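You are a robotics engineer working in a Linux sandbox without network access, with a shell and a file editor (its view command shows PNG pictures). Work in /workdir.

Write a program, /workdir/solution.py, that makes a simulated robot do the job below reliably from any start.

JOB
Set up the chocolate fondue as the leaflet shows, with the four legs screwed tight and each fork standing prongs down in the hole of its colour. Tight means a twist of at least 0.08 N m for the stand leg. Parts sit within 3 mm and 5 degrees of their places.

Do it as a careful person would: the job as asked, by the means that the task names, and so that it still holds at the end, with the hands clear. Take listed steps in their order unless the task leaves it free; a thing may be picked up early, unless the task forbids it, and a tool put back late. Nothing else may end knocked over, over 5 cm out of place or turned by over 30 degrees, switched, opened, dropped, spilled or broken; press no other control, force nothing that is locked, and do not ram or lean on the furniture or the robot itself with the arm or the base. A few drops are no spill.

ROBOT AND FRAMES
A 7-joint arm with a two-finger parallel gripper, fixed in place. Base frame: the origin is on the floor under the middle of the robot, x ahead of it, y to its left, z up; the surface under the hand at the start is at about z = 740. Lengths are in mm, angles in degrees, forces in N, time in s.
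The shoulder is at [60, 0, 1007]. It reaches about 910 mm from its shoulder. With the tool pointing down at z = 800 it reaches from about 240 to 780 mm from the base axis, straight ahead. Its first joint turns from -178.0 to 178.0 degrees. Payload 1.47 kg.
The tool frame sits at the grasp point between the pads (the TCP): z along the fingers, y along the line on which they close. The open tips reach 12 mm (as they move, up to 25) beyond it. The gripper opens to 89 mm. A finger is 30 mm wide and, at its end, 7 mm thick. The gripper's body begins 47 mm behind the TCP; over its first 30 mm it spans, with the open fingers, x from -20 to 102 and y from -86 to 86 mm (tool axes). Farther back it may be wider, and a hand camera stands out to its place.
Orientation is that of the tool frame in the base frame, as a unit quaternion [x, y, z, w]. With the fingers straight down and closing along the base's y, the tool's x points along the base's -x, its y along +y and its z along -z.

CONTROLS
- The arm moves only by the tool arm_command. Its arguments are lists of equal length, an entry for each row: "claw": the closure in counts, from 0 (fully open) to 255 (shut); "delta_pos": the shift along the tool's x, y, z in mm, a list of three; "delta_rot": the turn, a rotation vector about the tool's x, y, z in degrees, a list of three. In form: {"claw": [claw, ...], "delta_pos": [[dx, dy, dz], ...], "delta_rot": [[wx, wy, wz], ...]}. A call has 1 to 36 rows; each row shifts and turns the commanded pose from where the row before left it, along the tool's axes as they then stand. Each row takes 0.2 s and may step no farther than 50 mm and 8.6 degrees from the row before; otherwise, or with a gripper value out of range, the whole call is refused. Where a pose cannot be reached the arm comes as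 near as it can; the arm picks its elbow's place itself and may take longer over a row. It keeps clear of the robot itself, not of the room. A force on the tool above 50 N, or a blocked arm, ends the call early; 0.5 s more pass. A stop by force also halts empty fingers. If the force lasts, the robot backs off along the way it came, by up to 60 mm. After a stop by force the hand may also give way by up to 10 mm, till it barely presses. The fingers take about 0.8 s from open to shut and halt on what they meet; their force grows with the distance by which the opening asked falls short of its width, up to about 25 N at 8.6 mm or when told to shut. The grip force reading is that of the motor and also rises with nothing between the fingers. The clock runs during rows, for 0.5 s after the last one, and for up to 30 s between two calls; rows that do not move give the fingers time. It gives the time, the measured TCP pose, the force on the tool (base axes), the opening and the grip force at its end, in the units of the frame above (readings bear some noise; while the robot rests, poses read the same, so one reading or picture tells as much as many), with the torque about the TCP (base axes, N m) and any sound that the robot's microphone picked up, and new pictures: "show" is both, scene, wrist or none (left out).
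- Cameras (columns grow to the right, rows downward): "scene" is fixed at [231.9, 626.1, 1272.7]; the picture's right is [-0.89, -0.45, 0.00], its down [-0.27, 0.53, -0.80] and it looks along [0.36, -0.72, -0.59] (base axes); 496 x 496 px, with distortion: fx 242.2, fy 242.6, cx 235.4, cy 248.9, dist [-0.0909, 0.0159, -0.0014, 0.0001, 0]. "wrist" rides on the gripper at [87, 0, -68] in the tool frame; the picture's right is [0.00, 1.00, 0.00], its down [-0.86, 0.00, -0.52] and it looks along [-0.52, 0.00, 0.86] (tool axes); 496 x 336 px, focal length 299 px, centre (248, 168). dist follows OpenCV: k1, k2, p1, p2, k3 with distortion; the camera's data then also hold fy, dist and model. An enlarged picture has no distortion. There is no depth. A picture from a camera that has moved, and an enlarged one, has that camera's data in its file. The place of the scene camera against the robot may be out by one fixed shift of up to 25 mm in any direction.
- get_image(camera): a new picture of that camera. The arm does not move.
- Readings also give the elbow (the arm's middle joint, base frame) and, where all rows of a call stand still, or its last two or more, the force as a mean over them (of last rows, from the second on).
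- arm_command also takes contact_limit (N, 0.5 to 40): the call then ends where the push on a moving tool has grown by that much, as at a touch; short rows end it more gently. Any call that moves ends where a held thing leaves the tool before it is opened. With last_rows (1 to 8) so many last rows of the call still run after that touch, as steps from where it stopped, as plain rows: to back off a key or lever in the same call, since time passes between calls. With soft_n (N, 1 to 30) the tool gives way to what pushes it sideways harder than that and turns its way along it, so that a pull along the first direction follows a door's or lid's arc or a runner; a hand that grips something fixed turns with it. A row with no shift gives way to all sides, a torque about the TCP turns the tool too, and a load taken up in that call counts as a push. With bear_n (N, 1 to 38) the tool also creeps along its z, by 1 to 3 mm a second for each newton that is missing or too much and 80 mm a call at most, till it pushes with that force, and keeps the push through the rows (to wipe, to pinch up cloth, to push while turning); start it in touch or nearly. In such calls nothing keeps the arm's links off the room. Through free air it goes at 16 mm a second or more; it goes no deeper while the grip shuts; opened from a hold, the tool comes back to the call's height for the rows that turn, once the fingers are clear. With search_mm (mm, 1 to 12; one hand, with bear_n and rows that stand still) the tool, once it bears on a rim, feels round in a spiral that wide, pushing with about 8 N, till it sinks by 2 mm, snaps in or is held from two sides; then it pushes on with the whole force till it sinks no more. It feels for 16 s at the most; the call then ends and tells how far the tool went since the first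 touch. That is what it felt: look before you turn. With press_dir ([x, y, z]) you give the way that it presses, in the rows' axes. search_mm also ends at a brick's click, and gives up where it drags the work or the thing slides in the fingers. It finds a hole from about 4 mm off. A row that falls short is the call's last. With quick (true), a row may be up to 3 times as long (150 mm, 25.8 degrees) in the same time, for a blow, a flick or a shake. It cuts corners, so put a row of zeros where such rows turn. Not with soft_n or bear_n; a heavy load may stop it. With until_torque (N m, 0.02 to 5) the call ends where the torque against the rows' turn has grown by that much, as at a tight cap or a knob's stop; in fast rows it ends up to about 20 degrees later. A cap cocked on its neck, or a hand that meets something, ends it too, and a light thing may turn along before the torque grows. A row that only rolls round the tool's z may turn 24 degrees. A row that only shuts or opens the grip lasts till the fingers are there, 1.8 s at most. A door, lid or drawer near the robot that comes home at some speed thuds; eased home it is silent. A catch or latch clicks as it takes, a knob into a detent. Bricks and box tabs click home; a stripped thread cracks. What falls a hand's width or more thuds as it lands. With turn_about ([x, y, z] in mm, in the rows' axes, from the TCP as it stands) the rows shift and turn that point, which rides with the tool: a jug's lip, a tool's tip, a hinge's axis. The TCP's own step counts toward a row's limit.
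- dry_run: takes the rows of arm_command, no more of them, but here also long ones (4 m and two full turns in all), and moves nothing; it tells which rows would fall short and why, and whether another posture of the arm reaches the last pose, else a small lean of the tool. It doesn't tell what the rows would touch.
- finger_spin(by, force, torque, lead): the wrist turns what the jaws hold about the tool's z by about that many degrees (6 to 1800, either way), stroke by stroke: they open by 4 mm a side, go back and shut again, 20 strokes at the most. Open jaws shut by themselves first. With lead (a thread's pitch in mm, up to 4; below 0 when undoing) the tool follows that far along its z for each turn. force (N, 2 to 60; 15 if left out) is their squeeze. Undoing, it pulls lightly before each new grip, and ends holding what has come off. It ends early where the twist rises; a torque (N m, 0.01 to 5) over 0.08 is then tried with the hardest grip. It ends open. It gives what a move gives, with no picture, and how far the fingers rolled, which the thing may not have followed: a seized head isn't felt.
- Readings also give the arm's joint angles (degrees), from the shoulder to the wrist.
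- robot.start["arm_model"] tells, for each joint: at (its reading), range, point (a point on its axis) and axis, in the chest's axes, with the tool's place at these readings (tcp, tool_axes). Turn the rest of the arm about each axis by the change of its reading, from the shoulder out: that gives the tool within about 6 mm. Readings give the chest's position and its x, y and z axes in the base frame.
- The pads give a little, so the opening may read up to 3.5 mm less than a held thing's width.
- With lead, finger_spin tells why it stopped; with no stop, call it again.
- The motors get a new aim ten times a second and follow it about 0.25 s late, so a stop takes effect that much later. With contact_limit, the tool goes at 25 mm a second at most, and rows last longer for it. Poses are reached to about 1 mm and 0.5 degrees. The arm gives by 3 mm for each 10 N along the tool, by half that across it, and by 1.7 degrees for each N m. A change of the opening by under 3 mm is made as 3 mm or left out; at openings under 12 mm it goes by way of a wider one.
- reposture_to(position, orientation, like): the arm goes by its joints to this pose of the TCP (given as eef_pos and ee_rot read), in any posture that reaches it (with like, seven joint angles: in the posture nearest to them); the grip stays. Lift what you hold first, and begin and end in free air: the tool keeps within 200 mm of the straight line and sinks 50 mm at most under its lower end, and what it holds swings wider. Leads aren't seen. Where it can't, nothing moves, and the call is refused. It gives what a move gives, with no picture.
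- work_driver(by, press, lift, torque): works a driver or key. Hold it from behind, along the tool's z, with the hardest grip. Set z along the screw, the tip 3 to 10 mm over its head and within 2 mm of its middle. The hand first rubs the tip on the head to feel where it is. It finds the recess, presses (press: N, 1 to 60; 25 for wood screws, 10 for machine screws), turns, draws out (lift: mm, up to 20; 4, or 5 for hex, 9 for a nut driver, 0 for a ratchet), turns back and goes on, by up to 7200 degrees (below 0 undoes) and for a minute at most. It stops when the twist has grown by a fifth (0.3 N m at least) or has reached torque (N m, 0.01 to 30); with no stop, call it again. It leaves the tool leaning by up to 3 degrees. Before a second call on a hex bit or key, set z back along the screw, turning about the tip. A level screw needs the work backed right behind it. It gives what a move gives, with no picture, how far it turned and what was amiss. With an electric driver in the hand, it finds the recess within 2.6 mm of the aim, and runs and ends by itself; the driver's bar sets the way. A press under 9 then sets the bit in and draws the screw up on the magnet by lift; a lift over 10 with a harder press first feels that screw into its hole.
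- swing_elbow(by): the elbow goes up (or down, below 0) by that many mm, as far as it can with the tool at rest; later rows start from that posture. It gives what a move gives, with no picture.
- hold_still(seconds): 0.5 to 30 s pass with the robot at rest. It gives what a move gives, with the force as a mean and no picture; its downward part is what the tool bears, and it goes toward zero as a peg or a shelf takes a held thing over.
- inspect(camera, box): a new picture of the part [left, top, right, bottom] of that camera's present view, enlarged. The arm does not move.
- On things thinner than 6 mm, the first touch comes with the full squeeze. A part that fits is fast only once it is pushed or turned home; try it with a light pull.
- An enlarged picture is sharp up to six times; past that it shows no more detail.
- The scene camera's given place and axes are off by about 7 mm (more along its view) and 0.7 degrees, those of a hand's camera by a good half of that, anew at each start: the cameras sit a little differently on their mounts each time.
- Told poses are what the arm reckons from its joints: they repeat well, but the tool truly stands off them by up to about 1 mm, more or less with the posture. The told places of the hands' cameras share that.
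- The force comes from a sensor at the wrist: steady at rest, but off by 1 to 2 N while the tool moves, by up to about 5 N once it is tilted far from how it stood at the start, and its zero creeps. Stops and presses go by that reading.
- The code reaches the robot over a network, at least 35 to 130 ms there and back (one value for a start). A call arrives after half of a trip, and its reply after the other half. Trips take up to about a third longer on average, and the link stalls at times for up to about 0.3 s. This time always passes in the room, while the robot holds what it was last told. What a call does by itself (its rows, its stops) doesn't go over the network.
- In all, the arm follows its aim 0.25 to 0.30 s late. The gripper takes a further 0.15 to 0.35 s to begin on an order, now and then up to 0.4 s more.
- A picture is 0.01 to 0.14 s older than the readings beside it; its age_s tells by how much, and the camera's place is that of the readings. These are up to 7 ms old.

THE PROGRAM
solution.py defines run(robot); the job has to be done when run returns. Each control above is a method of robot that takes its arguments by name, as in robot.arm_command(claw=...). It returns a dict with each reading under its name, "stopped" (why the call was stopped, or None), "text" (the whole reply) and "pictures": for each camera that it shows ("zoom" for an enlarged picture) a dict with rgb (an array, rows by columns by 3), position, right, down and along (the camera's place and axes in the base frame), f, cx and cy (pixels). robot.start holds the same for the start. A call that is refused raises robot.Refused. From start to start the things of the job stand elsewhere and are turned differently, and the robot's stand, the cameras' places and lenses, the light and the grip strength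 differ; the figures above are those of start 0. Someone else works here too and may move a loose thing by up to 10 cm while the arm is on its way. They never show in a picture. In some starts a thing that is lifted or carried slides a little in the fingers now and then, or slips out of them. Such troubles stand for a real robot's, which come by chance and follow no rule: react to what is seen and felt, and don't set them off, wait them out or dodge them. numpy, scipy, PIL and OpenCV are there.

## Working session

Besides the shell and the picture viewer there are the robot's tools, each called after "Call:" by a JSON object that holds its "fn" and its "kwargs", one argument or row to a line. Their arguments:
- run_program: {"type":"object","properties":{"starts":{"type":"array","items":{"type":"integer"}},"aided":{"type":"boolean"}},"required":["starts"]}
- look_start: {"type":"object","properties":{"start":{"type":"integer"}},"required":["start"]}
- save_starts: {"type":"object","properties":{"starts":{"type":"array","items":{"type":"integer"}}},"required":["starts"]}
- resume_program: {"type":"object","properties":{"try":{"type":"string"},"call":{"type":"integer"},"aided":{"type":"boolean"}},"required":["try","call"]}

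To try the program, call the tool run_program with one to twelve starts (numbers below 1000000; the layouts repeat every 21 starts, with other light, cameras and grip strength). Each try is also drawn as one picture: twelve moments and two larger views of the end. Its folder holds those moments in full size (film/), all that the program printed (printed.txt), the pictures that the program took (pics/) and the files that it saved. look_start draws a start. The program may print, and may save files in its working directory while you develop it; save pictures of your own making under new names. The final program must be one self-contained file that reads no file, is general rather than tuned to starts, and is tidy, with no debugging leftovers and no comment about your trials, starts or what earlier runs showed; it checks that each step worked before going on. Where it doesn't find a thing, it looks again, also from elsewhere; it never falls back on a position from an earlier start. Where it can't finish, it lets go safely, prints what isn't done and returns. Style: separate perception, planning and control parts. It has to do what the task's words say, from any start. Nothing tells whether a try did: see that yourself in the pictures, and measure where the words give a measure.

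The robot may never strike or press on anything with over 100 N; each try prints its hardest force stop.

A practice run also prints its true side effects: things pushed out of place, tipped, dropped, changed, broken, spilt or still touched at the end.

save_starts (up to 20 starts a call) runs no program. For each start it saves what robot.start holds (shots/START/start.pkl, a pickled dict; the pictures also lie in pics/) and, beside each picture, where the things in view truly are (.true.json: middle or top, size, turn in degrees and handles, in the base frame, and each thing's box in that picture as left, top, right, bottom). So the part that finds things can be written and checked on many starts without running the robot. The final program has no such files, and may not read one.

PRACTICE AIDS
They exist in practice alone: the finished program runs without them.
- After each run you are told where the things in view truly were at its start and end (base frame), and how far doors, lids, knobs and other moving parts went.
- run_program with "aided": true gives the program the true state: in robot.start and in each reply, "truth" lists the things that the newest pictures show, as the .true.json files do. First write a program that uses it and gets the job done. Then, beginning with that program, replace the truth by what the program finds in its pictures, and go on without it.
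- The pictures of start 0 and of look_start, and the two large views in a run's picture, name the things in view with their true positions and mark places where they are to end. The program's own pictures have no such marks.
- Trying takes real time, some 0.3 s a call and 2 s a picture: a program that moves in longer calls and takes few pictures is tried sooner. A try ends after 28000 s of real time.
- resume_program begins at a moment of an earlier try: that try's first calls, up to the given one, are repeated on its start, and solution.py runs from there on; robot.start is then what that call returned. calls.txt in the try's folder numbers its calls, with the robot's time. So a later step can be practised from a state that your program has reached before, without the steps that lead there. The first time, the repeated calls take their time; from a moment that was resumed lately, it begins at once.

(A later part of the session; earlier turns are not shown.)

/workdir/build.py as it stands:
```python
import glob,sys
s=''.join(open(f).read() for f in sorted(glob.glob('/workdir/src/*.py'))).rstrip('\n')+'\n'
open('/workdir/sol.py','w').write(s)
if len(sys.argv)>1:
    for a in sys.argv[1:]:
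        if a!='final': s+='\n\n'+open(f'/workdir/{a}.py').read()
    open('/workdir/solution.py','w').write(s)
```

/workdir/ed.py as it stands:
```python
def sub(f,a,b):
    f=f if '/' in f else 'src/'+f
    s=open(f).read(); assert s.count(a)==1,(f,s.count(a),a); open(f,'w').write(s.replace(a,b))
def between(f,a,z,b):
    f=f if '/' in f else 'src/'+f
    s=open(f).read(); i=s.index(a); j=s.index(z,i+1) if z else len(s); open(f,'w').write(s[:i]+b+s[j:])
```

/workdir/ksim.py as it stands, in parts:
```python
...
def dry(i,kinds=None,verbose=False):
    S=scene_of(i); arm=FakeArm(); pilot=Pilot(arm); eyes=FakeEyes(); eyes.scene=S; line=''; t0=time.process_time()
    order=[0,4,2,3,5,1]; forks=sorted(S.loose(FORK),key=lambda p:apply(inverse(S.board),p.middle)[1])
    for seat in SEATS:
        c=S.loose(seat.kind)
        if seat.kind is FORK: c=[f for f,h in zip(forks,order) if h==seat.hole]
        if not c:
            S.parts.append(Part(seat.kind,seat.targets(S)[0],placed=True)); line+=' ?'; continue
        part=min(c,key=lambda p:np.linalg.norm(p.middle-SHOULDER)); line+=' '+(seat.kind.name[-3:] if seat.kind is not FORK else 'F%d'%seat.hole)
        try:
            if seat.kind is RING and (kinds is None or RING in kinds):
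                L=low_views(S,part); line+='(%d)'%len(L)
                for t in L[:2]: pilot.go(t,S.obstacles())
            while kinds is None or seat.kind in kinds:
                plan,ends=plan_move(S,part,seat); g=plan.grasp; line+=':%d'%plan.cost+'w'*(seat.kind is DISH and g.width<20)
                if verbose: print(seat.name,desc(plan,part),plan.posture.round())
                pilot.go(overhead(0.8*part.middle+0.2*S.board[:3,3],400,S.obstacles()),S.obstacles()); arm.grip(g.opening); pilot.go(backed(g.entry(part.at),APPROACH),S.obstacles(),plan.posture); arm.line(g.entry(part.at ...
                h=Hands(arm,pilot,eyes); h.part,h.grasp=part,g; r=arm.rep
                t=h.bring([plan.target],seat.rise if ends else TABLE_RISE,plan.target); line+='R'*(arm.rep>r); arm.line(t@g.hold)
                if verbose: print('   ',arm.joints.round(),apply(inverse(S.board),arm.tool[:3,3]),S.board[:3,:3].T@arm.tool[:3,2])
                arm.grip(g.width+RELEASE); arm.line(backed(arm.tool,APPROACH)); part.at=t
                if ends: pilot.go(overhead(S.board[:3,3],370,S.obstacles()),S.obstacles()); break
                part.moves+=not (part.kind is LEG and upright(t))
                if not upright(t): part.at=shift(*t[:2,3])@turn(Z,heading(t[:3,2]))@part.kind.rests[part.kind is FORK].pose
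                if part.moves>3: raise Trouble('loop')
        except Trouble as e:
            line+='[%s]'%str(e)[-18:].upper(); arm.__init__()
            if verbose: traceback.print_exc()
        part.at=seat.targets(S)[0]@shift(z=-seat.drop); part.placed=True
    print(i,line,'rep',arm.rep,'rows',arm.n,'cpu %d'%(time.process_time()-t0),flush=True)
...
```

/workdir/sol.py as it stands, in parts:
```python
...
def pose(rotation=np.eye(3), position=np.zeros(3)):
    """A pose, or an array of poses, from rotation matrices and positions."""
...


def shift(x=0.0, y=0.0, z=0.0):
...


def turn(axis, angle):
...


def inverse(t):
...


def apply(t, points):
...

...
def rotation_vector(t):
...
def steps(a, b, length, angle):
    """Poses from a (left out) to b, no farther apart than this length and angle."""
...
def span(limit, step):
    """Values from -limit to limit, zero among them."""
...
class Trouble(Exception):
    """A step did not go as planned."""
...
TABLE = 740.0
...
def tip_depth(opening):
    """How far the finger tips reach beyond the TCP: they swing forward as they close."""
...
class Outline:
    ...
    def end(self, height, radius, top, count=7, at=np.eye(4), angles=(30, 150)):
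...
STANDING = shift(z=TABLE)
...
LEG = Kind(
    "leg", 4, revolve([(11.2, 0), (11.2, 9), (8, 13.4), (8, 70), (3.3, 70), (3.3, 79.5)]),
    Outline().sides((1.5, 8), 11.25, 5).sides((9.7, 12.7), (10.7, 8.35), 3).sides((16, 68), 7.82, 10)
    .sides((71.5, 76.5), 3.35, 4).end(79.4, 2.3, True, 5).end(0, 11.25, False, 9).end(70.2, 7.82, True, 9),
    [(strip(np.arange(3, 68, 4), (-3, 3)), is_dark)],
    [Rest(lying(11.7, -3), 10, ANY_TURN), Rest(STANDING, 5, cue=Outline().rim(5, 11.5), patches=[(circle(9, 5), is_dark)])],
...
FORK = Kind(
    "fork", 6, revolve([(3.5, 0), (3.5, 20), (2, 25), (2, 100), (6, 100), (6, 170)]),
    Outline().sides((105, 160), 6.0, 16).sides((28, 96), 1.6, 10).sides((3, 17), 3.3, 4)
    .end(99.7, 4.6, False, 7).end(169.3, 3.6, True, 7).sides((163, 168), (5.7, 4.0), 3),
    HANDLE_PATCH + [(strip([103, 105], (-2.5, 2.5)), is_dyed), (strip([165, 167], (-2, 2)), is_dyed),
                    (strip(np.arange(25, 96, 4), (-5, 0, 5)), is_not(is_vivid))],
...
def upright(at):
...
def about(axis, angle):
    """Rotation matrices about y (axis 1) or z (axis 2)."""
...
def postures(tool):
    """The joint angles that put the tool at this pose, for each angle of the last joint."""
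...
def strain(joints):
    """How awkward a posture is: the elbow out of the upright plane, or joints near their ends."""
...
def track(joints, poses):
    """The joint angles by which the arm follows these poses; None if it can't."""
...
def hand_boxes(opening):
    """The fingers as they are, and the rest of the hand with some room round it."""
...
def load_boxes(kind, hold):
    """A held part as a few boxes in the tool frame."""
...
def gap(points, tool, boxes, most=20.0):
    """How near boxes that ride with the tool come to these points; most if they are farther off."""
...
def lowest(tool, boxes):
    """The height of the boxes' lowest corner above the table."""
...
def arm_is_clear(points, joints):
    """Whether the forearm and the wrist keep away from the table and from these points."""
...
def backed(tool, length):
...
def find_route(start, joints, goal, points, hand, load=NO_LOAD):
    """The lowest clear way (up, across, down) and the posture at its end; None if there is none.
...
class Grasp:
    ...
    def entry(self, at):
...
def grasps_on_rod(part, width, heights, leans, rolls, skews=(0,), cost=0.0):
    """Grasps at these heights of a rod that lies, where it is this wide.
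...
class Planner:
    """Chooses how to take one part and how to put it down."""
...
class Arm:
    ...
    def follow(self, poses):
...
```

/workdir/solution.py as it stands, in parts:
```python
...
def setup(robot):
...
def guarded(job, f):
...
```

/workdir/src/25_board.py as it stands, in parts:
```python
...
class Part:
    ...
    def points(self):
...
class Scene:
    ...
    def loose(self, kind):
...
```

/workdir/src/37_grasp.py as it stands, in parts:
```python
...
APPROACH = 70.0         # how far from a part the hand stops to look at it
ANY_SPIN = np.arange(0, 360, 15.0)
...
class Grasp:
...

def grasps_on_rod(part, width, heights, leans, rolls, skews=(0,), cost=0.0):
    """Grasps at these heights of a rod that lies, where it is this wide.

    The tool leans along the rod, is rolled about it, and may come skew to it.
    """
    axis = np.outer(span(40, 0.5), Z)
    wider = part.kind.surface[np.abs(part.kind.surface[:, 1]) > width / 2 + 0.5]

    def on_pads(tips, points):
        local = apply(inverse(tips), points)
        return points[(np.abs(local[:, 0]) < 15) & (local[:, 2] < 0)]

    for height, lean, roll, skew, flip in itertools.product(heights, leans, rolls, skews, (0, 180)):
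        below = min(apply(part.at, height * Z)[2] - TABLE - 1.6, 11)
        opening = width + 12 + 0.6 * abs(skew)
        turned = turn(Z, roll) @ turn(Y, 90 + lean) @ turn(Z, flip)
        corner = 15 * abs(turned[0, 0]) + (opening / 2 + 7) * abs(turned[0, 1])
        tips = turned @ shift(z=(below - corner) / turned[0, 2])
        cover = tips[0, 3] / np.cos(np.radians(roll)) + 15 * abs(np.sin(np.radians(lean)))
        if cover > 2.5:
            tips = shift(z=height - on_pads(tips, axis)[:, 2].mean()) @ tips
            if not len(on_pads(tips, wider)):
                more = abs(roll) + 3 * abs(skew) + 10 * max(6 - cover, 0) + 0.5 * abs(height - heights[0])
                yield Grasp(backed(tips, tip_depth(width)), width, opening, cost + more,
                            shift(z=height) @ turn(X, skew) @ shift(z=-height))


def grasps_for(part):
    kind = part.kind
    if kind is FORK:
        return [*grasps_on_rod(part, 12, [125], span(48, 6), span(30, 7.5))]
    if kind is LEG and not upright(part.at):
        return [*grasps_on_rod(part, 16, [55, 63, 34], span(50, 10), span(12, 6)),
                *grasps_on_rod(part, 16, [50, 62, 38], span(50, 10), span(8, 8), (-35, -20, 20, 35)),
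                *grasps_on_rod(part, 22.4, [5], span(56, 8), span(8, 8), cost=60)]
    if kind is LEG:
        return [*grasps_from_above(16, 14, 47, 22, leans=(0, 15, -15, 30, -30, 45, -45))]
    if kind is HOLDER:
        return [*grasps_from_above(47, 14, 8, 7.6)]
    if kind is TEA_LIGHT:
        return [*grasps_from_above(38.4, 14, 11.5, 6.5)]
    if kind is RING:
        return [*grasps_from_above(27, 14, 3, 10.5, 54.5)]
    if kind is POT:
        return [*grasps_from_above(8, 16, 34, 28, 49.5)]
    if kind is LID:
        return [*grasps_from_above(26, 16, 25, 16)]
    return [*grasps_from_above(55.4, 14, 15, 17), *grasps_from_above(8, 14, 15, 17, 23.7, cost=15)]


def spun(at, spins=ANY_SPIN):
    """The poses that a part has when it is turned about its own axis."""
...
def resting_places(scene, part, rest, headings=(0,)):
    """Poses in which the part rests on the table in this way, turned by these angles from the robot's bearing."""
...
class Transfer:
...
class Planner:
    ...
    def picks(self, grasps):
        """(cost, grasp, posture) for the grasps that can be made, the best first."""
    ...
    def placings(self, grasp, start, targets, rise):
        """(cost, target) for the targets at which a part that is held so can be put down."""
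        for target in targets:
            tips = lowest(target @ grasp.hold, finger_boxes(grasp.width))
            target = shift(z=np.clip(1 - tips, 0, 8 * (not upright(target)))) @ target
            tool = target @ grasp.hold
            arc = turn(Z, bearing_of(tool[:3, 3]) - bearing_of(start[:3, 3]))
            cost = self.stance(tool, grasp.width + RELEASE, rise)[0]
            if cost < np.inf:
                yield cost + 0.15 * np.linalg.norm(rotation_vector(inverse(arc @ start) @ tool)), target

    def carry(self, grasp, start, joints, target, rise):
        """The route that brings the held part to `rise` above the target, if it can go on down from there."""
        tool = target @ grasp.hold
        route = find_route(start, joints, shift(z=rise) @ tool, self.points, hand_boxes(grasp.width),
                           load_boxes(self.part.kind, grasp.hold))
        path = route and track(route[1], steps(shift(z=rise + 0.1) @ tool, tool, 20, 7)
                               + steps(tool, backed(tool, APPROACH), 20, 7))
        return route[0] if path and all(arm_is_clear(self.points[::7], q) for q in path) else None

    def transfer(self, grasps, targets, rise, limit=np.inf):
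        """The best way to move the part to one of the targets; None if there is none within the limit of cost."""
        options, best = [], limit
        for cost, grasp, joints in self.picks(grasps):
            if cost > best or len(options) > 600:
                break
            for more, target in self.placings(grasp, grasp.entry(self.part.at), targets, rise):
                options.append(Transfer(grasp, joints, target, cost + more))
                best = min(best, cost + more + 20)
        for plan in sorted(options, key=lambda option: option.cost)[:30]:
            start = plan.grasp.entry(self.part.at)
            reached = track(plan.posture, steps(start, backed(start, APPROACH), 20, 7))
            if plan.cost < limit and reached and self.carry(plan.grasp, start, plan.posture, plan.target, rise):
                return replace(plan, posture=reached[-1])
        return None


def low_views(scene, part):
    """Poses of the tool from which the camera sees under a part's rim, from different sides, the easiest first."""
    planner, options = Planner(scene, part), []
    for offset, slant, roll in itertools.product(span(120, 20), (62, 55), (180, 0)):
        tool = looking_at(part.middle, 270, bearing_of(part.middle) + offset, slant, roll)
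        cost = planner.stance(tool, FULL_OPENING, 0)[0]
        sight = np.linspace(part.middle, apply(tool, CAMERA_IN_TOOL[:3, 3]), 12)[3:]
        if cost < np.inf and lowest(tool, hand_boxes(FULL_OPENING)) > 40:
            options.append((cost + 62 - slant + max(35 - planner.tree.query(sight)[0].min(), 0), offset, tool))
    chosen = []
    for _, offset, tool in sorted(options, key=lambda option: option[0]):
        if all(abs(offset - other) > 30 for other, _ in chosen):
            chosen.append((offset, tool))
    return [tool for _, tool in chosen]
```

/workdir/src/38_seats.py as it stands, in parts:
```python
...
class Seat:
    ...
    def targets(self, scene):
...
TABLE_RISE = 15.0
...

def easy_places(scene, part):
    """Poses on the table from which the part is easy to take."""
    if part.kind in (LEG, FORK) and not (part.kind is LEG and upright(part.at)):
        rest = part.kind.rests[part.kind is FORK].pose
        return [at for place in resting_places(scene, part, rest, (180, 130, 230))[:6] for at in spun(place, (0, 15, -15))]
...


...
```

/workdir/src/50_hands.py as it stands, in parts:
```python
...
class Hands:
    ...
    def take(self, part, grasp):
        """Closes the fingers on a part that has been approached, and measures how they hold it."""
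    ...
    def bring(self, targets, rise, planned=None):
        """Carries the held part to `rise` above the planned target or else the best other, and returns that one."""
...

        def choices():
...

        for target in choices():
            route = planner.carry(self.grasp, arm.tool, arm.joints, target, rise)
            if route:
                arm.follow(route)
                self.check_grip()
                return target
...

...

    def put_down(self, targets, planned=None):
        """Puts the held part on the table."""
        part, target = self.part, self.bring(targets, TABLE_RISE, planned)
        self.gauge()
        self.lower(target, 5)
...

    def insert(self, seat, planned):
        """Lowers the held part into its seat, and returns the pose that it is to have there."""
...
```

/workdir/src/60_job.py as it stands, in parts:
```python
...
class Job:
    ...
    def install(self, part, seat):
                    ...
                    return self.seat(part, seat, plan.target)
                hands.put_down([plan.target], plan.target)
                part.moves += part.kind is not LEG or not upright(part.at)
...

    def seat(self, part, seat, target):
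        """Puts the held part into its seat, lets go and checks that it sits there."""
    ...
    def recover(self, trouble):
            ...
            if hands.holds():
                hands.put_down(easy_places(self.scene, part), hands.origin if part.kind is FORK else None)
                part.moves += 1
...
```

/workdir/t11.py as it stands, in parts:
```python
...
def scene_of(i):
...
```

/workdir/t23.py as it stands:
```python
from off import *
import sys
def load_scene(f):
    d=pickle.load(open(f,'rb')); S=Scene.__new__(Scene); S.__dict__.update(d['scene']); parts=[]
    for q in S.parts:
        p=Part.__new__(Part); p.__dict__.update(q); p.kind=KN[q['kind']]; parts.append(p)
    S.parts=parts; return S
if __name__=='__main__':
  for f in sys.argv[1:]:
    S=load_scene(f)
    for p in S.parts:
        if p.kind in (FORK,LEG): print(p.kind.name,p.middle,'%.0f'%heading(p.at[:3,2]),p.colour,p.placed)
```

```bash
cd /workdir && cat > t29.py <<'EOF'
from t11 import *
rng=np.random.default_rng(0); np.set_printoptions(precision=1)
for a in sys.argv[1:]:
  i,j=map(int,a.split(':')); S=scene_of(i); p=S.loose(LEG)[j]; PP=Planner(S,p)
  near=PP.points[PP.tree.query_ball_point(p.middle,330)]
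  for foot in (0,1):
    rows=[]; t0=time.time()
    for n in range(16000):
        x=np.array([rng.uniform(20,70),rng.uniform(-65,65),rng.uniform(-25,25),rng.uniform(-50,50)])
        if n>9000 and rows: x=np.array(sorted(rows,key=lambda r:-r[1])[rng.integers(min(len(rows),6))][4:8])+rng.normal(size=4)*3
        h,ln,rl,sk=x
        if foot: h=5; sk=np.clip(sk,-8,8)
        for g in grasps_on_rod(p,22.4 if foot else 16,[h],[ln],[rl],[np.clip(sk,-50,50)]):
            t=g.entry(p.at); b=hand_boxes(g.opening)
            if lowest(t,b)<.8: continue
            q=postures(t)
            if not len(q) or q[:,3].max()<33: continue
            g0=gap(near,t,b)
            if g0<-5 or gap(p.points,t,b)<2: continue
            ga=min([g0]+[gap(near,backed(t,l),b) for l in (23,46,70)]); gv=min([g0]+[gap(near,shift(z=l)@t,b) for l in (23,46,70)])
            rows.append((g0,ga,gv,g.cost,h,ln,rl,sk,np.sign(g.hold[2,0]),q[:,3].max(),np.argmin([gap(near,t,b[k:k+1]) for k in range(len(b))])))
    R=np.array(rows); print(a,foot,len(R),'%.0fs'%(time.time()-t0))
    if len(R): print(R[np.argsort(-R[:,1])[:3]])
EOF
python3 t29.py 1:3 6:1 > /tmp/a.txt & python3 t29.py 16:2 12:1; wait; cat /tmp/a.txt
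```

```text
16:2 0 5475 47s
[[  6.1   6.1   6.1 136.1  21.6 -19.   -5.9 -42.    1.   55.8  10. ]
 [  6.    6.    6.  146.5  20.4 -18.8  -7.5 -42.    1.   56.8  10. ]
 [  5.9   5.9   5.8 131.1  22.6 -19.   -5.  -42.    1.   54.7  13. ]]
16:2 1 2009 30s
[[ -0.5  -0.5  -0.5  75.    5.  -18.2 -16.2  -8.    1.   38.7  15. ]
 [ -0.5  -0.5  -0.5  74.3   5.  -18.2 -16.1  -8.    1.   38.9  15. ]
 [ -0.6  -0.6  -0.6  74.3   5.  -18.2 -16.1  -8.    1.   39.1  10. ]]
12:1 0 4038 33s
[[ 20.   20.   20.  124.5  58.1  27.6  -8.8 -27.3  -1.   37.6   0. ]
 [ 20.   20.   20.  126.4  38.8  28.3 -11.  -27.   -1.   36.    0. ]
 [ 20.   20.   20.  106.1  61.5  30.   -7.  -24.6  -1.   37.5   0. ]]
12:1 1 138 12s
[[ 12.6  12.6  12.6  75.2   5.   43.7 -16.2  -8.   -1.   33.   12. ]
 [ 12.3  12.3  12.3  75.    5.   43.8 -16.2  -8.   -1.   33.   12. ]
 [ 11.7  11.7  11.7  75.2   5.   44.1 -16.2  -8.   -1.   33.6  12. ]]
1:3 0 2039 19s
[[  5.9   5.9   5.9  78.1  28.  -52.2  14.9  -9.7   1.   33.4  10. ]
 [  5.8   5.8   5.8  78.3  27.6 -52.2  15.2  -9.4   1.   34.6  10. ]
 [  5.7   5.7   5.7  75.8  28.2 -52.   14.5  -9.5   1.   33.4  10. ]]
1:3 1 2266 27s
[[  8.2   8.2   8.2  72.4   5.  -35.4  16.3   7.2   1.   33.4  13. ]
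 [  8.2   8.2   8.2  73.    5.  -35.4  16.3   7.3   1.   33.4  13. ]
 [  8.1   8.1   8.1  74.8   5.  -35.2  16.2   8.    1.   33.9  13. ]]
6:1 0 3402 41s
[[  6.    6.    6.  168.9  44.5   3.6   8.2  43.4  -1.   51.   10. ]
 [  5.9   5.9   5.5 162.5  44.6   4.    7.2  43.6  -1.   50.9  15. ]
 [  5.7   5.7   5.7 166.5  43.9   3.6   8.2  42.9  -1.   51.1  10. ]]
6:1 1 7409 69s
[[ 6.1  6.1  6.1 38.3  5.  -5.9 11.8  4.5 -1.  34.6 10. ]
 [ 6.1  6.1  6.1 36.4  5.  -5.4 11.4  4.7 -1.  33.5 10. ]
 [ 6.   6.   6.  38.8  5.  -5.7 11.8  4.7 -1.  35.  10. ]]
```

```bash
cd /workdir && cat > /tmp/p.py <<'EOF'
import sys; sys.path.insert(0,'/workdir')
from ed import *
between('37_grasp.py','def grasps_on_rod','    if kind is LEG:\n        return [*grasps_from_above','''def grasps_on_rod(part, width, ways, best_height, cost=0.0):
    """Grasps on a rod that lies, where it is this wide.

    Each way gives the height on the rod, how the tool leans along it, how it is rolled about it
    and how skew it comes to it.
    """
    axis = np.outer(span(40, 0.5), Z)
    wider = part.kind.surface[np.abs(part.kind.surface[:, 1]) > width / 2 + 0.5]

    def on_pads(tips, points):
        local = apply(inverse(tips), points)
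        return points[(np.abs(local[:, 0]) < 15) & (local[:, 2] < 0)]

    for (height, lean, roll, skew), flip in itertools.product(ways, (0, 180)):
        below = min(apply(part.at, height * Z)[2] - TABLE - 1.6, 11)
        opening = width + 12 + 0.6 * abs(skew)
        turned = pose(about(2, roll) @ about(1, 90 + lean) @ about(2, flip))
        corner = 15 * abs(turned[0, 0]) + (opening / 2 + 7) * abs(turned[0, 1])
        tips = turned @ shift(z=(below - corner) / turned[0, 2])
        cover = tips[0, 3] / np.cos(np.radians(roll)) + 15 * abs(np.sin(np.radians(lean)))
        if cover > 2.5:
            tips = shift(z=height - on_pads(tips, axis)[:, 2].mean()) @ tips
            if not len(on_pads(tips, wider)):
                more = abs(roll) + 3 * abs(skew) + 10 * max(6 - cover, 0) + 0.5 * abs(height - best_height)
                yield Grasp(backed(tips, tip_depth(width)), width, opening, cost + more,
                            shift(z=height) @ turn(X, skew) @ shift(z=-height))


def odd_grasps(part):
    """Many more grasps on a leg or a fork that lies where the usual ones can't be made."""
    width, heights = (16, (20, 66)) if part.kind is LEG else (12, (112, 158))
    ways = np.random.default_rng(0).uniform([heights[0], -60, -18, -45], [heights[1], 60, 18, 45], (12000, 4))
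    return [] if upright(part.at) else [*grasps_on_rod(part, width, ways, np.mean(heights))]


def grasps_for(part):
    kind, ways = part.kind, itertools.product
    if kind is FORK:
        return [*grasps_on_rod(part, 12, ways([125], span(48, 6), span(30, 7.5), [0]), 125)]
    if kind is LEG and not upright(part.at):
        return [*grasps_on_rod(part, 16, ways([55, 63, 34], span(50, 10), span(12, 6), [0]), 55),
                *grasps_on_rod(part, 16, ways([50, 62, 38], span(50, 10), span(8, 8), (-35, -20, 20, 35)), 50),
                *grasps_on_rod(part, 22.4, ways([5], span(56, 8), span(8, 8), [0]), 5, cost=90)]
''')
between('38_seats.py','def easy_places',None,'''def standing_places(scene, part):
    return [at for place in resting_places(scene, part, STANDING)[:3] for at in spun(place, ANY_SPIN[::2])]


def lying_places(scene, part):
    rest = part.kind.rests[part.kind is FORK].pose
    return [at for place in resting_places(scene, part, rest, (180, 130, 230))[:6] for at in spun(place, (0, 15, -15))]


def easy_places(scene, part):
    """Poses on the table from which the part is easy to take."""
    stands, lies = part.kind is not FORK, part.kind in (LEG, FORK)
    return (standing_places(scene, part) if stands else []) + (lying_places(scene, part) if lies else [])


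def plan_move(scene, part, seat):
    """The next transfer that brings the part nearer to its seat, and whether it ends there.

    A leg that lies is first stood up, to be taken along its axis. A part that can be taken only
    awkwardly, or not so that it goes into its seat, is first put down within easy reach.
    """
    planner, grasps = Planner(scene, part), grasps_for(part)
    ends = part.kind is not LEG or upright(part.at)
    if ends:
        onward = ([grasp for grasp in grasps if part.kind is not LEG or grasp.cost == 0], seat.targets(scene), seat.rise)
    else:
        onward = (grasps, standing_places(scene, part), TABLE_RISE)
    plan = planner.transfer(*onward, limit=130 + 100 * part.moves)
    if plan:
        return plan, ends
    places = easy_places(scene, part)
    plan = (planner.transfer(grasps, places, TABLE_RISE, limit=200)
            or planner.transfer(grasps + odd_grasps(part), places, TABLE_RISE))
    if plan:
        return plan, False
    plan = planner.transfer(*onward)
    if plan:
        return plan, ends
    raise Trouble(f"the {part.kind.name} can't be reached")
''')
sub('50_hands.py','''    def put_down(self, targets, planned=None):
        """Puts the held part on the table."""
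        part, target = self.part, self.bring(targets, TABLE_RISE, planned)
''','''    def put_down(self, planned=None):
        """Puts the held part on the table: as planned, or else within easy reach or where it was."""
        part = self.part
        target = self.bring(easy_places(self.scene, part) + [self.origin], TABLE_RISE, planned)
''')
sub('60_job.py',"hands.put_down([plan.target], plan.target)","hands.put_down(plan.target)")
sub('60_job.py',"hands.put_down(easy_places(self.scene, part), hands.origin if part.kind is FORK else None)","hands.put_down(hands.origin if part.kind is FORK else None)")
sub('./ksim.py',"h.bring([plan.target],seat.rise","h.bring(seat.targets(S) if ends else easy_places(S,part),seat.rise")
sub('./ksim.py',"t=h.bring(","part.at=arm.tool@inverse(g.hold); t=h.bring(")
EOF
python3 /tmp/p.py && python3 build.py && export K=leg && (python3 ksim.py 1 6 4 & python3 ksim.py 16 12 7; wait)
```

```text
1  leg:76:3 leg:93:0 leg:58:54:2 leg:204:55:2 der ght ing pot lid ish ish ish ish F0 F3 F4 F5 F1 F2 rep 8 rows 931 cpu 28
16  leg:30:1 leg:45:2 leg:38:0 leg:135:41:2 der ght ing pot lid ish ish ish ish F0 F3 F4 F5 F1 F2 rep 4 rows 712 cpu 30
12  leg:37:56:1 leg:121:3 leg:44:56:0 leg:136:22:2 der ght ing pot lid ish ish ish ? F0 F3 F4 F5 F1 F2 rep 9 rows 864 cpu 28
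6  leg:40:2 leg:26:2 leg:174:41:41:41:1 leg:47:15:2 der ? ing pot lid ish ish ish ish F0 F3 F4 F5 F1 F2 rep 5 rows 869 cpu 35
4  leg:45:2 leg:40:1 leg:104:2 leg:66:17:13:3 der ght ing pot lid ish ish ish ? F0 F3 F4 F5 F1 F2 rep 5 rows 734 cpu 30
7  leg:45:2 leg:48:2 leg:44:1 leg:34:59:3 der ght ing pot lid ish ish ish ish F0 F3 F4 F5 F1 F2 rep 8 rows 685 cpu 36
```

```bash
cd /workdir && K=leg V=1 python3 ksim.py 6 | sed -n 9,22p
```

```text
front left leg c174 h5 ln0 rl8 sk0 cam-1 tilt8 [ 42.  62.  -5.  45.   4.  64. -63.]
    [ 21.  42.   2.  93.  -8.  37. -41.] [  -1.18 -266.15   29.65] [ 0.11 -0.1  -0.99]
front left leg c41 h46 ln30 rl0 sk0 cam+1 tilt60 [ 14.  25.  -6. 113.  56.  39.  75.]
    [  8.  35.   6. 108.  56.  30.  75.] [ -48.8  -291.26   30.52] [ 0.49  0.23 -0.84]
front left leg c41 h46 ln30 rl0 sk0 cam+1 tilt60 [ 14.  25.  -6. 113.  56.  39.  75.]
    [  7.  35.   7. 108.  55.  29.  75.] [ -48.8  -291.26   30.52] [ 0.49  0.23 -0.84]
front left leg c41 h46 ln30 rl0 sk0 cam+1 tilt60 [ 14.  25.  -6. 113.  56.  39.  75.]
    [ -10.   31.   30.  122. -173.   30.  159.] [ -50.54 -273.53   58.66] [ 0.79 -0.36 -0.5 ]
front left leg c1 h46 ln90 rl-90 sk0 cam+0 tilt0 [20. 33. -0. 85.  0. 62. -0.]
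    [ 44.  25.   9. 106.  -5.  49.  10.] [-40.    40.    99.99] [ 0. -0. -1.]
front right leg c47 h47 ln20 rl-6 sk0 cam-1 tilt23 [ 13.  54.   2.  66.  11.  38. -13.]
    [ 14.  32.   7. 118.  18.   8. -18.] [ -47.14 -277.83   32.19] [ 0.4  -0.08 -0.92]
front right leg c15 h44 ln50 rl0 sk0 cam-1 tilt40 [ 20.  30.   0. 145.  -0. -49.   0.]
    [44. 44.  4. 83. -2. 93.  2.] [-132.88   -4.81   63.23] [-0.64 -0.02 -0.77]
```

```bash
cd /workdir && cat > /tmp/p.py <<'EOF'
import sys; sys.path.insert(0,'/workdir')
from ed import *
sub('37_grasp.py','''                yield cost + 0.15 * np.linalg.norm(rotation_vector(inverse(arc @ start) @ tool)), target
''','''                cost += 0.15 * np.linalg.norm(rotation_vector(inverse(arc @ start) @ tool))
                yield cost + 60 * (self.part.kind is LEG and not upright(target)), target
''')
between('37_grasp.py','    def carry(','def low_views','''    def carry(self, grasp, start, joints, target, rise):
        """The route that brings the held part to `rise` above the target, and the worst strain from there on.

        None if there is no route, or if the arm can't go on down and away from its end.
        """
        tool = target @ grasp.hold
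        route = find_route(start, joints, shift(z=rise) @ tool, self.points, hand_boxes(grasp.width),
                           load_boxes(self.part.kind, grasp.hold))
        path = route and track(route[1], steps(shift(z=rise + 0.1) @ tool, tool, 20, 7)
                               + steps(tool, backed(tool, APPROACH), 20, 7))
        if path and all(arm_is_clear(self.points[::7], q) for q in path):
            return route[0], strain(np.array(path)).max()
        return None

    def transfer(self, grasps, targets, rise, limit=np.inf):
        """The best way to move the part to one of the targets; None if there is none within the limit of cost."""
        options, bound, best = [], limit, None
        for cost, grasp, joints in self.picks(grasps):
            if cost > bound or len(options) > 600:
                break
            for more, target in self.placings(grasp, grasp.entry(self.part.at), targets, rise):
                options.append(Transfer(grasp, joints, target, cost + more))
                bound = min(bound, cost + more + 40)
        for plan in sorted(options, key=lambda option: option.cost)[:40]:
            if plan.cost >= (best.cost if best else limit):
                break
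            start = plan.grasp.entry(self.part.at)
            reached = track(plan.posture, steps(start, backed(start, APPROACH), 20, 7))
            carried = reached and self.carry(plan.grasp, start, plan.posture, plan.target, rise)
            if carried:
                plan = replace(plan, posture=reached[-1], cost=plan.cost + 0.5 * max(carried[1] - 60, 0))
                best = plan if best is None or plan.cost < best.cost else best
        return best


''')
sub('50_hands.py','''            route = planner.carry(self.grasp, arm.tool, arm.joints, target, rise)
            if route:
                arm.follow(route)
''','''            carried = planner.carry(self.grasp, arm.tool, arm.joints, target, rise)
            if carried:
                arm.follow(carried[0])
''')
sub('38_seats.py',"limit=200)","limit=240)")
EOF
python3 /tmp/p.py && python3 build.py && export K=leg && (python3 ksim.py 1 6 4 0 & python3 ksim.py 16 12 7 3; wait)
```

```text
1  leg:76:3 leg:93:0 leg:118:54:2 leg:264:55:2 der ght ing pot lid ish ish ish ish F0 F3 F4 F5 F1 F2 rep 8 rows 922 cpu 25
16  leg:30:1 leg:52:2 leg:44:0 leg:195:44:2 der ght ing pot lid ish ish ish ish F0 F3 F4 F5 F1 F2 rep 4 rows 712 cpu 27
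12  leg:43:1 leg:121:3 leg:104:56:0 leg:169:2 der ght ing pot lid ish ish ish ? F0 F3 F4 F5 F1 F2 rep 8 rows 747 cpu 20
6  leg:40:2 leg:26:2 leg:234:47:1 leg:107:15:2 der ? ing pot lid ish ish ish ish F0 F3 F4 F5 F1 F2 rep 5 rows 680 cpu 29
7  leg:47:2 leg:101:2 leg:44:1 leg:94:59:3 der ght ing pot lid ish ish ish ish F0 F3 F4 F5 F1 F2 rep 8 rows 688 cpu 42
4  leg:45:2 leg:40:1 leg:104:2 leg:126:91:3 der ght ing pot lid ish ish ish ? F0 F3 F4 F5 F1 F2 rep 7 rows 687 cpu 43
3  leg:77:2 leg:63:2 leg:42:1 leg:92:56:2 der ght ing pot lid ish ish ish ? F0 F3 F4 F5 F1 F2 rep 6 rows 720 cpu 22
0  leg:58:1 leg:45:3 leg:88:97:0 leg:113:97:2 der ght ing pot lid ish ish ish ? F0 F3 F4 F5 ? F2 rep 8 rows 910 cpu 46
```

```bash
cd /workdir && cat > e6.py <<'EOF'
def run(robot):
    job = setup(robot)
    job.ATTEMPTS = 3
    guarded(job, job.run)
EOF
python3 build.py dev e6 && python3 -c "import ast;ast.parse(open('solution.py').read())"
```

```text
(no output)
```

Call:
{"fn": "run_program", "kwargs": {
  "starts": [105,106,107,110,111,117,121,122],
  "aided": true
}}

```text
start 105: the program ran to its end; ended at 1678 s after 816 calls; force stops 0; side effects: none; picture: runs/018_start105/film.png
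truly, at the start (base frame, mm): fondue board middle [635.0, -20.0, 782.0], turned -90.0 degrees; tea light holder middle [471.0, 9.0, 748.0], turned 108.0 degrees; tea light middle [447.0, 95.0, 749.0], turned 156.0 degrees; pot ring middle [458.0, -300.0, 747.0], turned -59.0 degrees; fondue pot middle [665.0, -318.0, 771.0], turned 0.0 degrees; fondue pot lid middle [415.0, -127.0, 760.0], turned 171.0 degrees; dipping dish middle [371.0, 141.0, 756.0], turned 14.0 degrees; dipping dish middle [386.0, 432.0, 756.0], turned 86.0 degrees; dipping dish middle [492.0, 262.0, 756.0], turned -96.0 degrees; dipping dish middle [494.0, 344.0, 756.0], turned 156.0 degrees; fondue fork middle [656.0, 272.0, 764.0], turned -92.0 degrees; fondue fork middle [659.0, 386.0, 764.0], turned -92.0 degrees; fondue fork middle [653.0, 196.0, 764.0], turned -92.0 degrees; fondue fork middle [657.0, 310.0, 764.0], turned -92.0 degrees; fondue fork middle [654.0, 234.0, 764.0], turned -92.0 degrees; fondue fork middle [658.0, 348.0, 764.0], turned -92.0 degrees
truly, at the end (base frame, mm): fondue board middle [633.0, -20.0, 782.0], turned -90.0 degrees; tea light holder middle [634.0, -20.0, 764.0], turned 120.0 degrees; tea light middle [634.0, -19.0, 772.0], turned 140.0 degrees; pot ring middle [633.0, -20.0, 839.0], turned 0.0 degrees; fondue pot middle [602.0, -19.0, 861.0], turned -93.0 degrees; fondue pot lid middle [635.0, -20.0, 906.0], turned -175.0 degrees; dipping dish middle [651.0, 107.0, 772.0], turned -3.0 degrees; dipping dish middle [386.0, 432.0, 756.0], turned 86.0 degrees; dipping dish middle [492.0, 262.0, 756.0], turned -96.0 degrees; dipping dish middle [494.0, 344.0, 756.0], turned 156.0 degrees; fondue fork middle [656.0, 272.0, 764.0], turned -92.0 degrees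; fondue fork middle [659.0, 386.0, 764.0], turned -92.0 degrees; fondue fork middle [653.0, 196.0, 764.0], turned -92.0 degrees; fondue fork middle [657.0, 310.0, 764.0], turned -92.0 degrees; fondue fork middle [654.0, 234.0, 764.0], turned -92.0 degrees; fondue fork middle [658.0, 348.0, 764.0], turned -92.0 degrees
solution.py:2289: RuntimeWarning: invalid value encountered in arcsin
  return 'c%d w%d h%d ln%d sk%d cam%+d tilt%d' % (pl.cost, g.width, apply(g.hold, 25 * Z)[2], round(-np.degrees(np.arcsin(z[2]))), rotation_vector(g.skew)[0], np.sign(g.hold[2, 0]), angle_between(t[:3, 2], -Z))

start 106: the program ran to its end; ended at 761 s after 369 calls; force stops 0; side effects: none; picture: runs/018_start106/film.png
truly, at the start (base frame, mm): fondue board middle [538.0, 344.0, 782.0], turned -46.0 degrees; tea light holder middle [357.0, 166.0, 748.0], turned 67.0 degrees; tea light middle [270.0, 250.0, 749.0], turned 145.0 degrees; pot ring middle [591.0, -7.0, 747.0], turned 36.0 degrees; fondue pot middle [799.0, 185.0, 771.0], turned 140.0 degrees; fondue pot lid middle [477.0, 128.0, 760.0], turned -54.0 degrees; dipping dish middle [375.0, 274.0, 756.0], turned -170.0 degrees; dipping dish middle [312.0, 342.0, 756.0], turned 36.0 degrees; dipping dish middle [223.0, 470.0, 756.0], turned 80.0 degrees; dipping dish middle [102.0, 461.0, 756.0], turned 131.0 degrees; fondue fork middle [341.0, 555.0, 764.0], turned -43.0 degrees; fondue fork middle [257.0, 633.0, 764.0], turned -43.0 degrees; fondue fork middle [397.0, 504.0, 764.0], turned -43.0 degrees; fondue fork middle [313.0, 581.0, 764.0], turned -43.0 degrees; fondue fork middle [369.0, 530.0, 764.0], turned -43.0 degrees; fondue fork middle [285.0, 607.0, 764.0], turned -43.0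 degrees
truly, at the end (base frame, mm): fondue board middle [536.0, 343.0, 782.0], turned -45.0 degrees; tea light holder middle [357.0, 166.0, 748.0], turned 67.0 degrees; tea light middle [270.0, 250.0, 749.0], turned 145.0 degrees; pot ring middle [591.0, -7.0, 747.0], turned 36.0 degrees; fondue pot middle [799.0, 185.0, 771.0], turned 140.0 degrees; fondue pot lid middle [477.0, 128.0, 760.0], turned -54.0 degrees; dipping dish middle [375.0, 274.0, 756.0], turned -170.0 degrees; dipping dish middle [312.0, 342.0, 756.0], turned 36.0 degrees; dipping dish middle [223.0, 470.0, 756.0], turned 80.0 degrees; dipping dish middle [102.0, 461.0, 756.0], turned 131.0 degrees; fondue fork middle [341.0, 555.0, 764.0], turned -43.0 degrees; fondue fork middle [257.0, 633.0, 764.0], turned -43.0 degrees; fondue fork middle [397.0, 504.0, 764.0], turned -43.0 degrees; fondue fork middle [313.0, 581.0, 764.0], turned -43.0 degrees; fondue fork middle [369.0, 530.0, 764.0], turned -43.0 degrees; fondue fork middle [285.0, 607.0, 764.0], turned -43.0 degrees
solution.py:2289: RuntimeWarning: invalid value encountered in arcsin
  return 'c%d w%d h%d ln%d sk%d cam%+d tilt%d' % (pl.cost, g.width, apply(g.hold, 25 * Z)[2], round(-np.degrees(np.arcsin(z[2]))), rotation_vector(g.skew)[0], np.sign(g.hold[2, 0]), angle_between(t[:3, 2], -Z))

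start 107: the program ran to its end; ended at 1894 s after 975 calls; force stops 0; side effects: none; picture: runs/018_start107/film.png
truly, at the start (base frame, mm): fondue board middle [654.0, 31.0, 782.0], turned -91.0 degrees; tea light holder middle [379.0, 26.0, 748.0], turned 50.0 degrees; tea light middle [493.0, 223.0, 749.0], turned 105.0 degrees; pot ring middle [404.0, -263.0, 747.0], turned -110.0 degrees; fondue pot middle [691.0, -258.0, 771.0], turned 130.0 degrees; fondue pot lid middle [423.0, -97.0, 760.0], turned -174.0 degrees; dipping dish middle [360.0, 358.0, 756.0], turned 139.0 degrees; dipping dish middle [469.0, 42.0, 756.0], turned -47.0 degrees; dipping dish middle [454.0, 302.0, 756.0], turned 165.0 degrees; dipping dish middle [428.0, 515.0, 756.0], turned -96.0 degrees; fondue fork middle [637.0, 354.0, 764.0], turned -84.0 degrees; fondue fork middle [626.0, 468.0, 764.0], turned -84.0 degrees; fondue fork middle [645.0, 279.0, 764.0], turned -84.0 degrees; fondue fork middle [633.0, 392.0, 764.0], turned -84.0 degrees; fondue fork middle [641.0, 317.0, 764.0], turned -84.0 degrees; fondue fork middle [630.0, 430.0, 764.0], turned -84.0 degrees
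truly, at the end (base frame, mm): fondue board middle [653.0, 32.0, 782.0], turned -91.0 degrees; tea light holder middle [653.0, 32.0, 764.0], turned 50.0 degrees; tea light middle [654.0, 32.0, 772.0], turned 75.0 degrees; pot ring middle [404.0, -263.0, 747.0], turned -110.0 degrees; fondue pot middle [691.0, -258.0, 771.0], turned 130.0 degrees; fondue pot lid middle [423.0, -97.0, 760.0], turned -174.0 degrees; dipping dish middle [668.0, -96.0, 772.0], turned 80.0 degrees; dipping dish middle [672.0, 158.0, 772.0], turned -48.0 degrees; dipping dish middle [602.0, 159.0, 772.0], turned 150.0 degrees; dipping dish middle [599.0, -94.0, 772.0], turned -157.0 degrees; fondue fork middle [729.0, 186.0, 849.0], turned -139.0 degrees; fondue fork middle [726.0, 151.0, 849.0], turned -154.0 degrees; fondue fork middle [729.0, 113.0, 849.0], turned -137.0 degrees; fondue fork middle [723.0, -56.0, 849.0], turned -34.0 degrees; fondue fork middle [725.0, -84.0, 849.0], turned -15.0 degrees; fondue fork middle [721.0, -124.0, 849.0], turned -51.0 degrees

start 110: the program ran to its end; ended at 4157 s after 2052 calls; force stops 0; side effects: none; picture: runs/018_start110/film.png
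truly, at the start (base frame, mm): fondue board middle [417.0, 506.0, 782.0], turned -46.0 degrees; tea light holder middle [345.0, 386.0, 748.0], turned -45.0 degrees; tea light middle [66.0, 446.0, 749.0], turned 144.0 degrees; pot ring middle [425.0, 160.0, 747.0], turned 126.0 degrees; fondue pot middle [627.0, 317.0, 771.0], turned 36.0 degrees; fondue pot lid middle [294.0, 241.0, 760.0], turned 136.0 degrees; dipping dish middle [200.0, 382.0, 756.0], turned 77.0 degrees; dipping dish middle [-99.0, 637.0, 756.0], turned 6.0 degrees; dipping dish middle [97.0, 525.0, 756.0], turned -153.0 degrees; dipping dish middle [-1.0, 576.0, 756.0], turned 141.0 degrees; fondue fork middle [161.0, 666.0, 764.0], turned -50.0 degrees; fondue fork middle [87.0, 753.0, 764.0], turned -50.0 degrees; fondue fork middle [210.0, 608.0, 764.0], turned -50.0 degrees; fondue fork middle [136.0, 695.0, 764.0], turned -50.0 degrees; fondue fork middle [185.0, 637.0, 764.0], turned -50.0 degrees; fondue fork middle [112.0, 724.0, 764.0], turned -50.0 degrees
truly, at the end (base frame, mm): fondue board middle [416.0, 505.0, 782.0], turned -46.0 degrees; tea light holder middle [415.0, 506.0, 764.0], turned -47.0 degrees; tea light middle [414.0, 506.0, 772.0], turned 114.0 degrees; pot ring middle [425.0, 160.0, 747.0], turned 126.0 degrees; fondue pot middle [627.0, 317.0, 771.0], turned 36.0 degrees; fondue pot lid middle [294.0, 241.0, 760.0], turned 136.0 degrees; dipping dish middle [341.0, 609.0, 772.0], turned 76.0 degrees; dipping dish middle [465.0, 378.0, 772.0], turned -55.0 degrees; dipping dish middle [516.0, 426.0, 772.0], turned 161.0 degrees; dipping dish middle [290.0, 559.0, 772.0], turned 108.0 degrees; fondue fork middle [361.0, 663.0, 849.0], turned -37.0 degrees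; fondue fork middle [87.0, 753.0, 764.0], turned -50.0 degrees; fondue fork middle [411.0, 617.0, 849.0], turned -20.0 degrees; fondue fork middle [525.0, 498.0, 849.0], turned 19.0 degrees; fondue fork middle [185.0, 637.0, 764.0], turned -50.0 degrees; fondue fork middle [572.0, 449.0, 849.0], turned 22.0 degrees

start 111: the program ran to its end; ended at 2039 s after 996 calls; force stops 0; side effects: none; picture: runs/018_start111/film.png
truly, at the start (base frame, mm): fondue board middle [463.0, 435.0, 782.0], turned -45.0 degrees; tea light holder middle [308.0, 395.0, 748.0], turned 54.0 degrees; tea light middle [154.0, 349.0, 749.0], turned 102.0 degrees; pot ring middle [530.0, 92.0, 747.0], turned 53.0 degrees; fondue pot middle [755.0, 317.0, 771.0], turned 15.0 degrees; fondue pot lid middle [385.0, 204.0, 760.0], turned -133.0 degrees; dipping dish middle [33.0, 495.0, 756.0], turned 77.0 degrees; dipping dish middle [175.0, 475.0, 756.0], turned -58.0 degrees; dipping dish middle [270.0, 303.0, 756.0], turned -178.0 degrees; dipping dish middle [-26.0, 582.0, 756.0], turned -93.0 degrees; fondue fork middle [214.0, 620.0, 764.0], turned -31.0 degrees; fondue fork middle [116.0, 679.0, 764.0], turned -31.0 degrees; fondue fork middle [279.0, 581.0, 764.0], turned -31.0 degrees; fondue fork middle [181.0, 640.0, 764.0], turned -31.0 degrees; fondue fork middle [246.0, 600.0, 764.0], turned -31.0 degrees; fondue fork middle [149.0, 659.0, 764.0], turned -31.0 degrees
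truly, at the end (base frame, mm): fondue board middle [462.0, 434.0, 782.0], turned -45.0 degrees; tea light holder middle [462.0, 434.0, 764.0], turned 39.0 degrees; tea light middle [461.0, 434.0, 772.0], turned 72.0 degrees; pot ring middle [530.0, 92.0, 747.0], turned 53.0 degrees; fondue pot middle [755.0, 317.0, 771.0], turned 15.0 degrees; fondue pot lid middle [385.0, 204.0, 760.0], turned -133.0 degrees; dipping dish middle [336.0, 487.0, 772.0], turned 46.0 degrees; dipping dish middle [564.0, 356.0, 772.0], turned -102.0 degrees; dipping dish middle [384.0, 536.0, 772.0], turned -179.0 degrees; dipping dish middle [514.0, 307.0, 772.0], turned -153.0 degrees; fondue fork middle [406.0, 596.0, 849.0], turned -80.0 degrees; fondue fork middle [434.0, 570.0, 849.0], turned -79.0 degrees; fondue fork middle [453.0, 542.0, 849.0], turned -35.0 degrees; fondue fork middle [574.0, 423.0, 849.0], turned 20.0 degrees; fondue fork middle [596.0, 405.0, 849.0], turned 27.0 degrees; fondue fork middle [621.0, 382.0, 849.0], turned 10.0 degrees

start 117: the program ran to its end; ended at 3687 s after 1887 calls; force stops 0; side effects: none; picture: runs/018_start117/film.png
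truly, at the start (base frame, mm): fondue board middle [635.0, -20.0, 782.0], turned -90.0 degrees; tea light holder middle [461.0, 57.0, 748.0], turned 140.0 degrees; tea light middle [472.0, -23.0, 749.0], turned -58.0 degrees; pot ring middle [423.0, -309.0, 747.0], turned -69.0 degrees; fondue pot middle [666.0, -297.0, 771.0], turned 2.0 degrees; fondue pot lid middle [421.0, -130.0, 760.0], turned 74.0 degrees; dipping dish middle [390.0, 171.0, 756.0], turned -82.0 degrees; dipping dish middle [488.0, 214.0, 756.0], turned -180.0 degrees; dipping dish middle [498.0, 323.0, 756.0], turned 167.0 degrees; dipping dish middle [445.0, 419.0, 756.0], turned -172.0 degrees; fondue fork middle [641.0, 298.0, 764.0], turned -85.0 degrees; fondue fork middle [632.0, 411.0, 764.0], turned -85.0 degrees; fondue fork middle [648.0, 222.0, 764.0], turned -85.0 degrees; fondue fork middle [638.0, 336.0, 764.0], turned -85.0 degrees; fondue fork middle [645.0, 260.0, 764.0], turned -85.0 degrees; fondue fork middle [635.0, 373.0, 764.0], turned -85.0 degrees
truly, at the end (base frame, mm): fondue board middle [626.0, -21.0, 782.0], turned -88.0 degrees; tea light holder middle [627.0, -20.0, 764.0], turned 127.0 degrees; tea light middle [627.0, -20.0, 772.0], turned -56.0 degrees; pot ring middle [423.0, -309.0, 747.0], turned -69.0 degrees; fondue pot middle [657.0, -299.0, 771.0], turned 40.0 degrees; fondue pot lid middle [421.0, -130.0, 760.0], turned 74.0 degrees; dipping dish middle [639.0, 106.0, 772.0], turned -97.0 degrees; dipping dish middle [647.0, -146.0, 772.0], turned 138.0 degrees; dipping dish middle [569.0, 104.0, 772.0], turned 140.0 degrees; dipping dish middle [579.0, -148.0, 772.0], turned 115.0 degrees; fondue fork middle [692.0, 136.0, 849.0], turned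 -135.0 degrees; fondue fork middle [692.0, 103.0, 849.0], turned -135.0 degrees; fondue fork middle [694.0, 69.0, 849.0], turned -149.0 degrees; fondue fork middle [701.0, -104.0, 849.0], turned -29.0 degrees; fondue fork middle [871.0, -172.0, 746.0], turned 146.0 degrees; fondue fork middle [703.0, -168.0, 849.0], turned -29.0 degrees

start 121: the program ran to its end; ended at 410 s after 181 calls; force stops 0; side effects: fondue leg3 is still touched; picture: runs/018_start121/film.png
truly, at the start (base frame, mm): fondue board middle [523.0, 386.0, 782.0], turned -44.0 degrees; tea light holder middle [350.0, 361.0, 748.0], turned -141.0 degrees; tea light middle [218.0, 504.0, 749.0], turned -142.0 degrees; pot ring middle [531.0, 47.0, 747.0], turned -138.0 degrees; fondue pot middle [858.0, 220.0, 771.0], turned 132.0 degrees; fondue pot lid middle [444.0, 166.0, 760.0], turned -140.0 degrees; dipping dish middle [347.0, 246.0, 756.0], turned -49.0 degrees; dipping dish middle [248.0, 307.0, 756.0], turned 6.0 degrees; dipping dish middle [192.0, 383.0, 756.0], turned 64.0 degrees; dipping dish middle [111.0, 530.0, 756.0], turned 54.0 degrees; fondue fork middle [281.0, 620.0, 764.0], turned -32.0 degrees; fondue fork middle [184.0, 680.0, 764.0], turned -32.0 degrees; fondue fork middle [345.0, 580.0, 764.0], turned -32.0 degrees; fondue fork middle [248.0, 640.0, 764.0], turned -32.0 degrees; fondue fork middle [313.0, 600.0, 764.0], turned -32.0 degrees; fondue fork middle [216.0, 660.0, 764.0], turned -32.0 degrees
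truly, at the end (base frame, mm): fondue board middle [15.0, 518.0, 805.0], turned 11.0 degrees; tea light holder middle [350.0, 361.0, 748.0], turned -141.0 degrees; tea light middle [218.0, 504.0, 749.0], turned -142.0 degrees; pot ring middle [531.0, 47.0, 747.0], turned -138.0 degrees; fondue pot middle [858.0, 220.0, 771.0], turned 132.0 degrees; fondue pot lid middle [444.0, 166.0, 760.0], turned -140.0 degrees; dipping dish middle [347.0, 246.0, 756.0], turned -49.0 degrees; dipping dish middle [248.0, 307.0, 756.0], turned 6.0 degrees; dipping dish middle [192.0, 383.0, 756.0], turned 64.0 degrees; fondue fork middle [281.0, 620.0, 764.0], turned -32.0 degrees; fondue fork middle [184.0, 680.0, 764.0], turned -32.0 degrees; fondue fork middle [345.0, 580.0, 764.0], turned -32.0 degrees; fondue fork middle [248.0, 640.0, 764.0], turned -32.0 degrees; fondue fork middle [313.0, 600.0, 764.0], turned -32.0 degrees; fondue fork middle [216.0, 660.0, 764.0], turned -32.0 degrees; stand leg middle [721.0, 95.0, 749.0], turned -142.0 degrees

start 122: the program ran to its end; ended at 2913 s after 1751 calls; force stops 0; side effects: fondue ring on the floor; picture: runs/018_start122/film.png
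truly, at the start (base frame, mm): fondue board middle [652.0, -27.0, 782.0], turned -90.0 degrees; tea light holder middle [476.0, 102.0, 748.0], turned 151.0 degrees; tea light middle [366.0, 132.0, 749.0], turned -124.0 degrees; pot ring middle [484.0, -311.0, 747.0], turned 38.0 degrees; fondue pot middle [658.0, -310.0, 771.0], turned -5.0 degrees; fondue pot lid middle [434.0, -119.0, 760.0], turned 44.0 degrees; dipping dish middle [397.0, 443.0, 756.0], turned -69.0 degrees; dipping dish middle [483.0, 245.0, 756.0], turned 102.0 degrees; dipping dish middle [414.0, 10.0, 756.0], turned -3.0 degrees; dipping dish middle [403.0, 329.0, 756.0], turned 80.0 degrees; fondue fork middle [619.0, 285.0, 764.0], turned -81.0 degrees; fondue fork middle [602.0, 398.0, 764.0], turned -81.0 degrees; fondue fork middle [630.0, 210.0, 764.0], turned -81.0 degrees; fondue fork middle [613.0, 323.0, 764.0], turned -81.0 degrees; fondue fork middle [625.0, 248.0, 764.0], turned -81.0 degrees; fondue fork middle [608.0, 360.0, 764.0], turned -81.0 degrees
truly, at the end (base frame, mm): fondue board middle [344.0, -326.0, 780.0], turned 164.0 degrees; tea light holder middle [486.0, -326.0, 770.0], turned 147.0 degrees; tea light middle [366.0, 132.0, 749.0], turned -124.0 degrees; pot ring middle [-250.0, -176.0, 7.0], turned -20.0 degrees; fondue pot middle [655.0, -428.0, 771.0], turned 83.0 degrees; fondue pot lid middle [400.0, -109.0, 760.0], turned 18.0 degrees; dipping dish middle [397.0, 443.0, 756.0], turned -69.0 degrees; dipping dish middle [238.0, -241.0, 769.0], turned 11.0 degrees; dipping dish middle [591.0, 103.0, 756.0], turned 13.0 degrees; dipping dish middle [599.0, -306.0, 756.0], turned 20.0 degrees; fondue fork middle [470.0, -436.0, 849.0], turned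 162.0 degrees; fondue fork middle [433.0, -430.0, 849.0], turned 143.0 degrees; fondue fork middle [401.0, -422.0, 848.0], turned 147.0 degrees; fondue fork middle [239.0, -373.0, 846.0], turned 114.0 degrees; fondue fork middle [206.0, -365.0, 846.0], turned -64.0 degrees; fondue fork middle [175.0, -354.0, 845.0], turned -109.0 degrees
```

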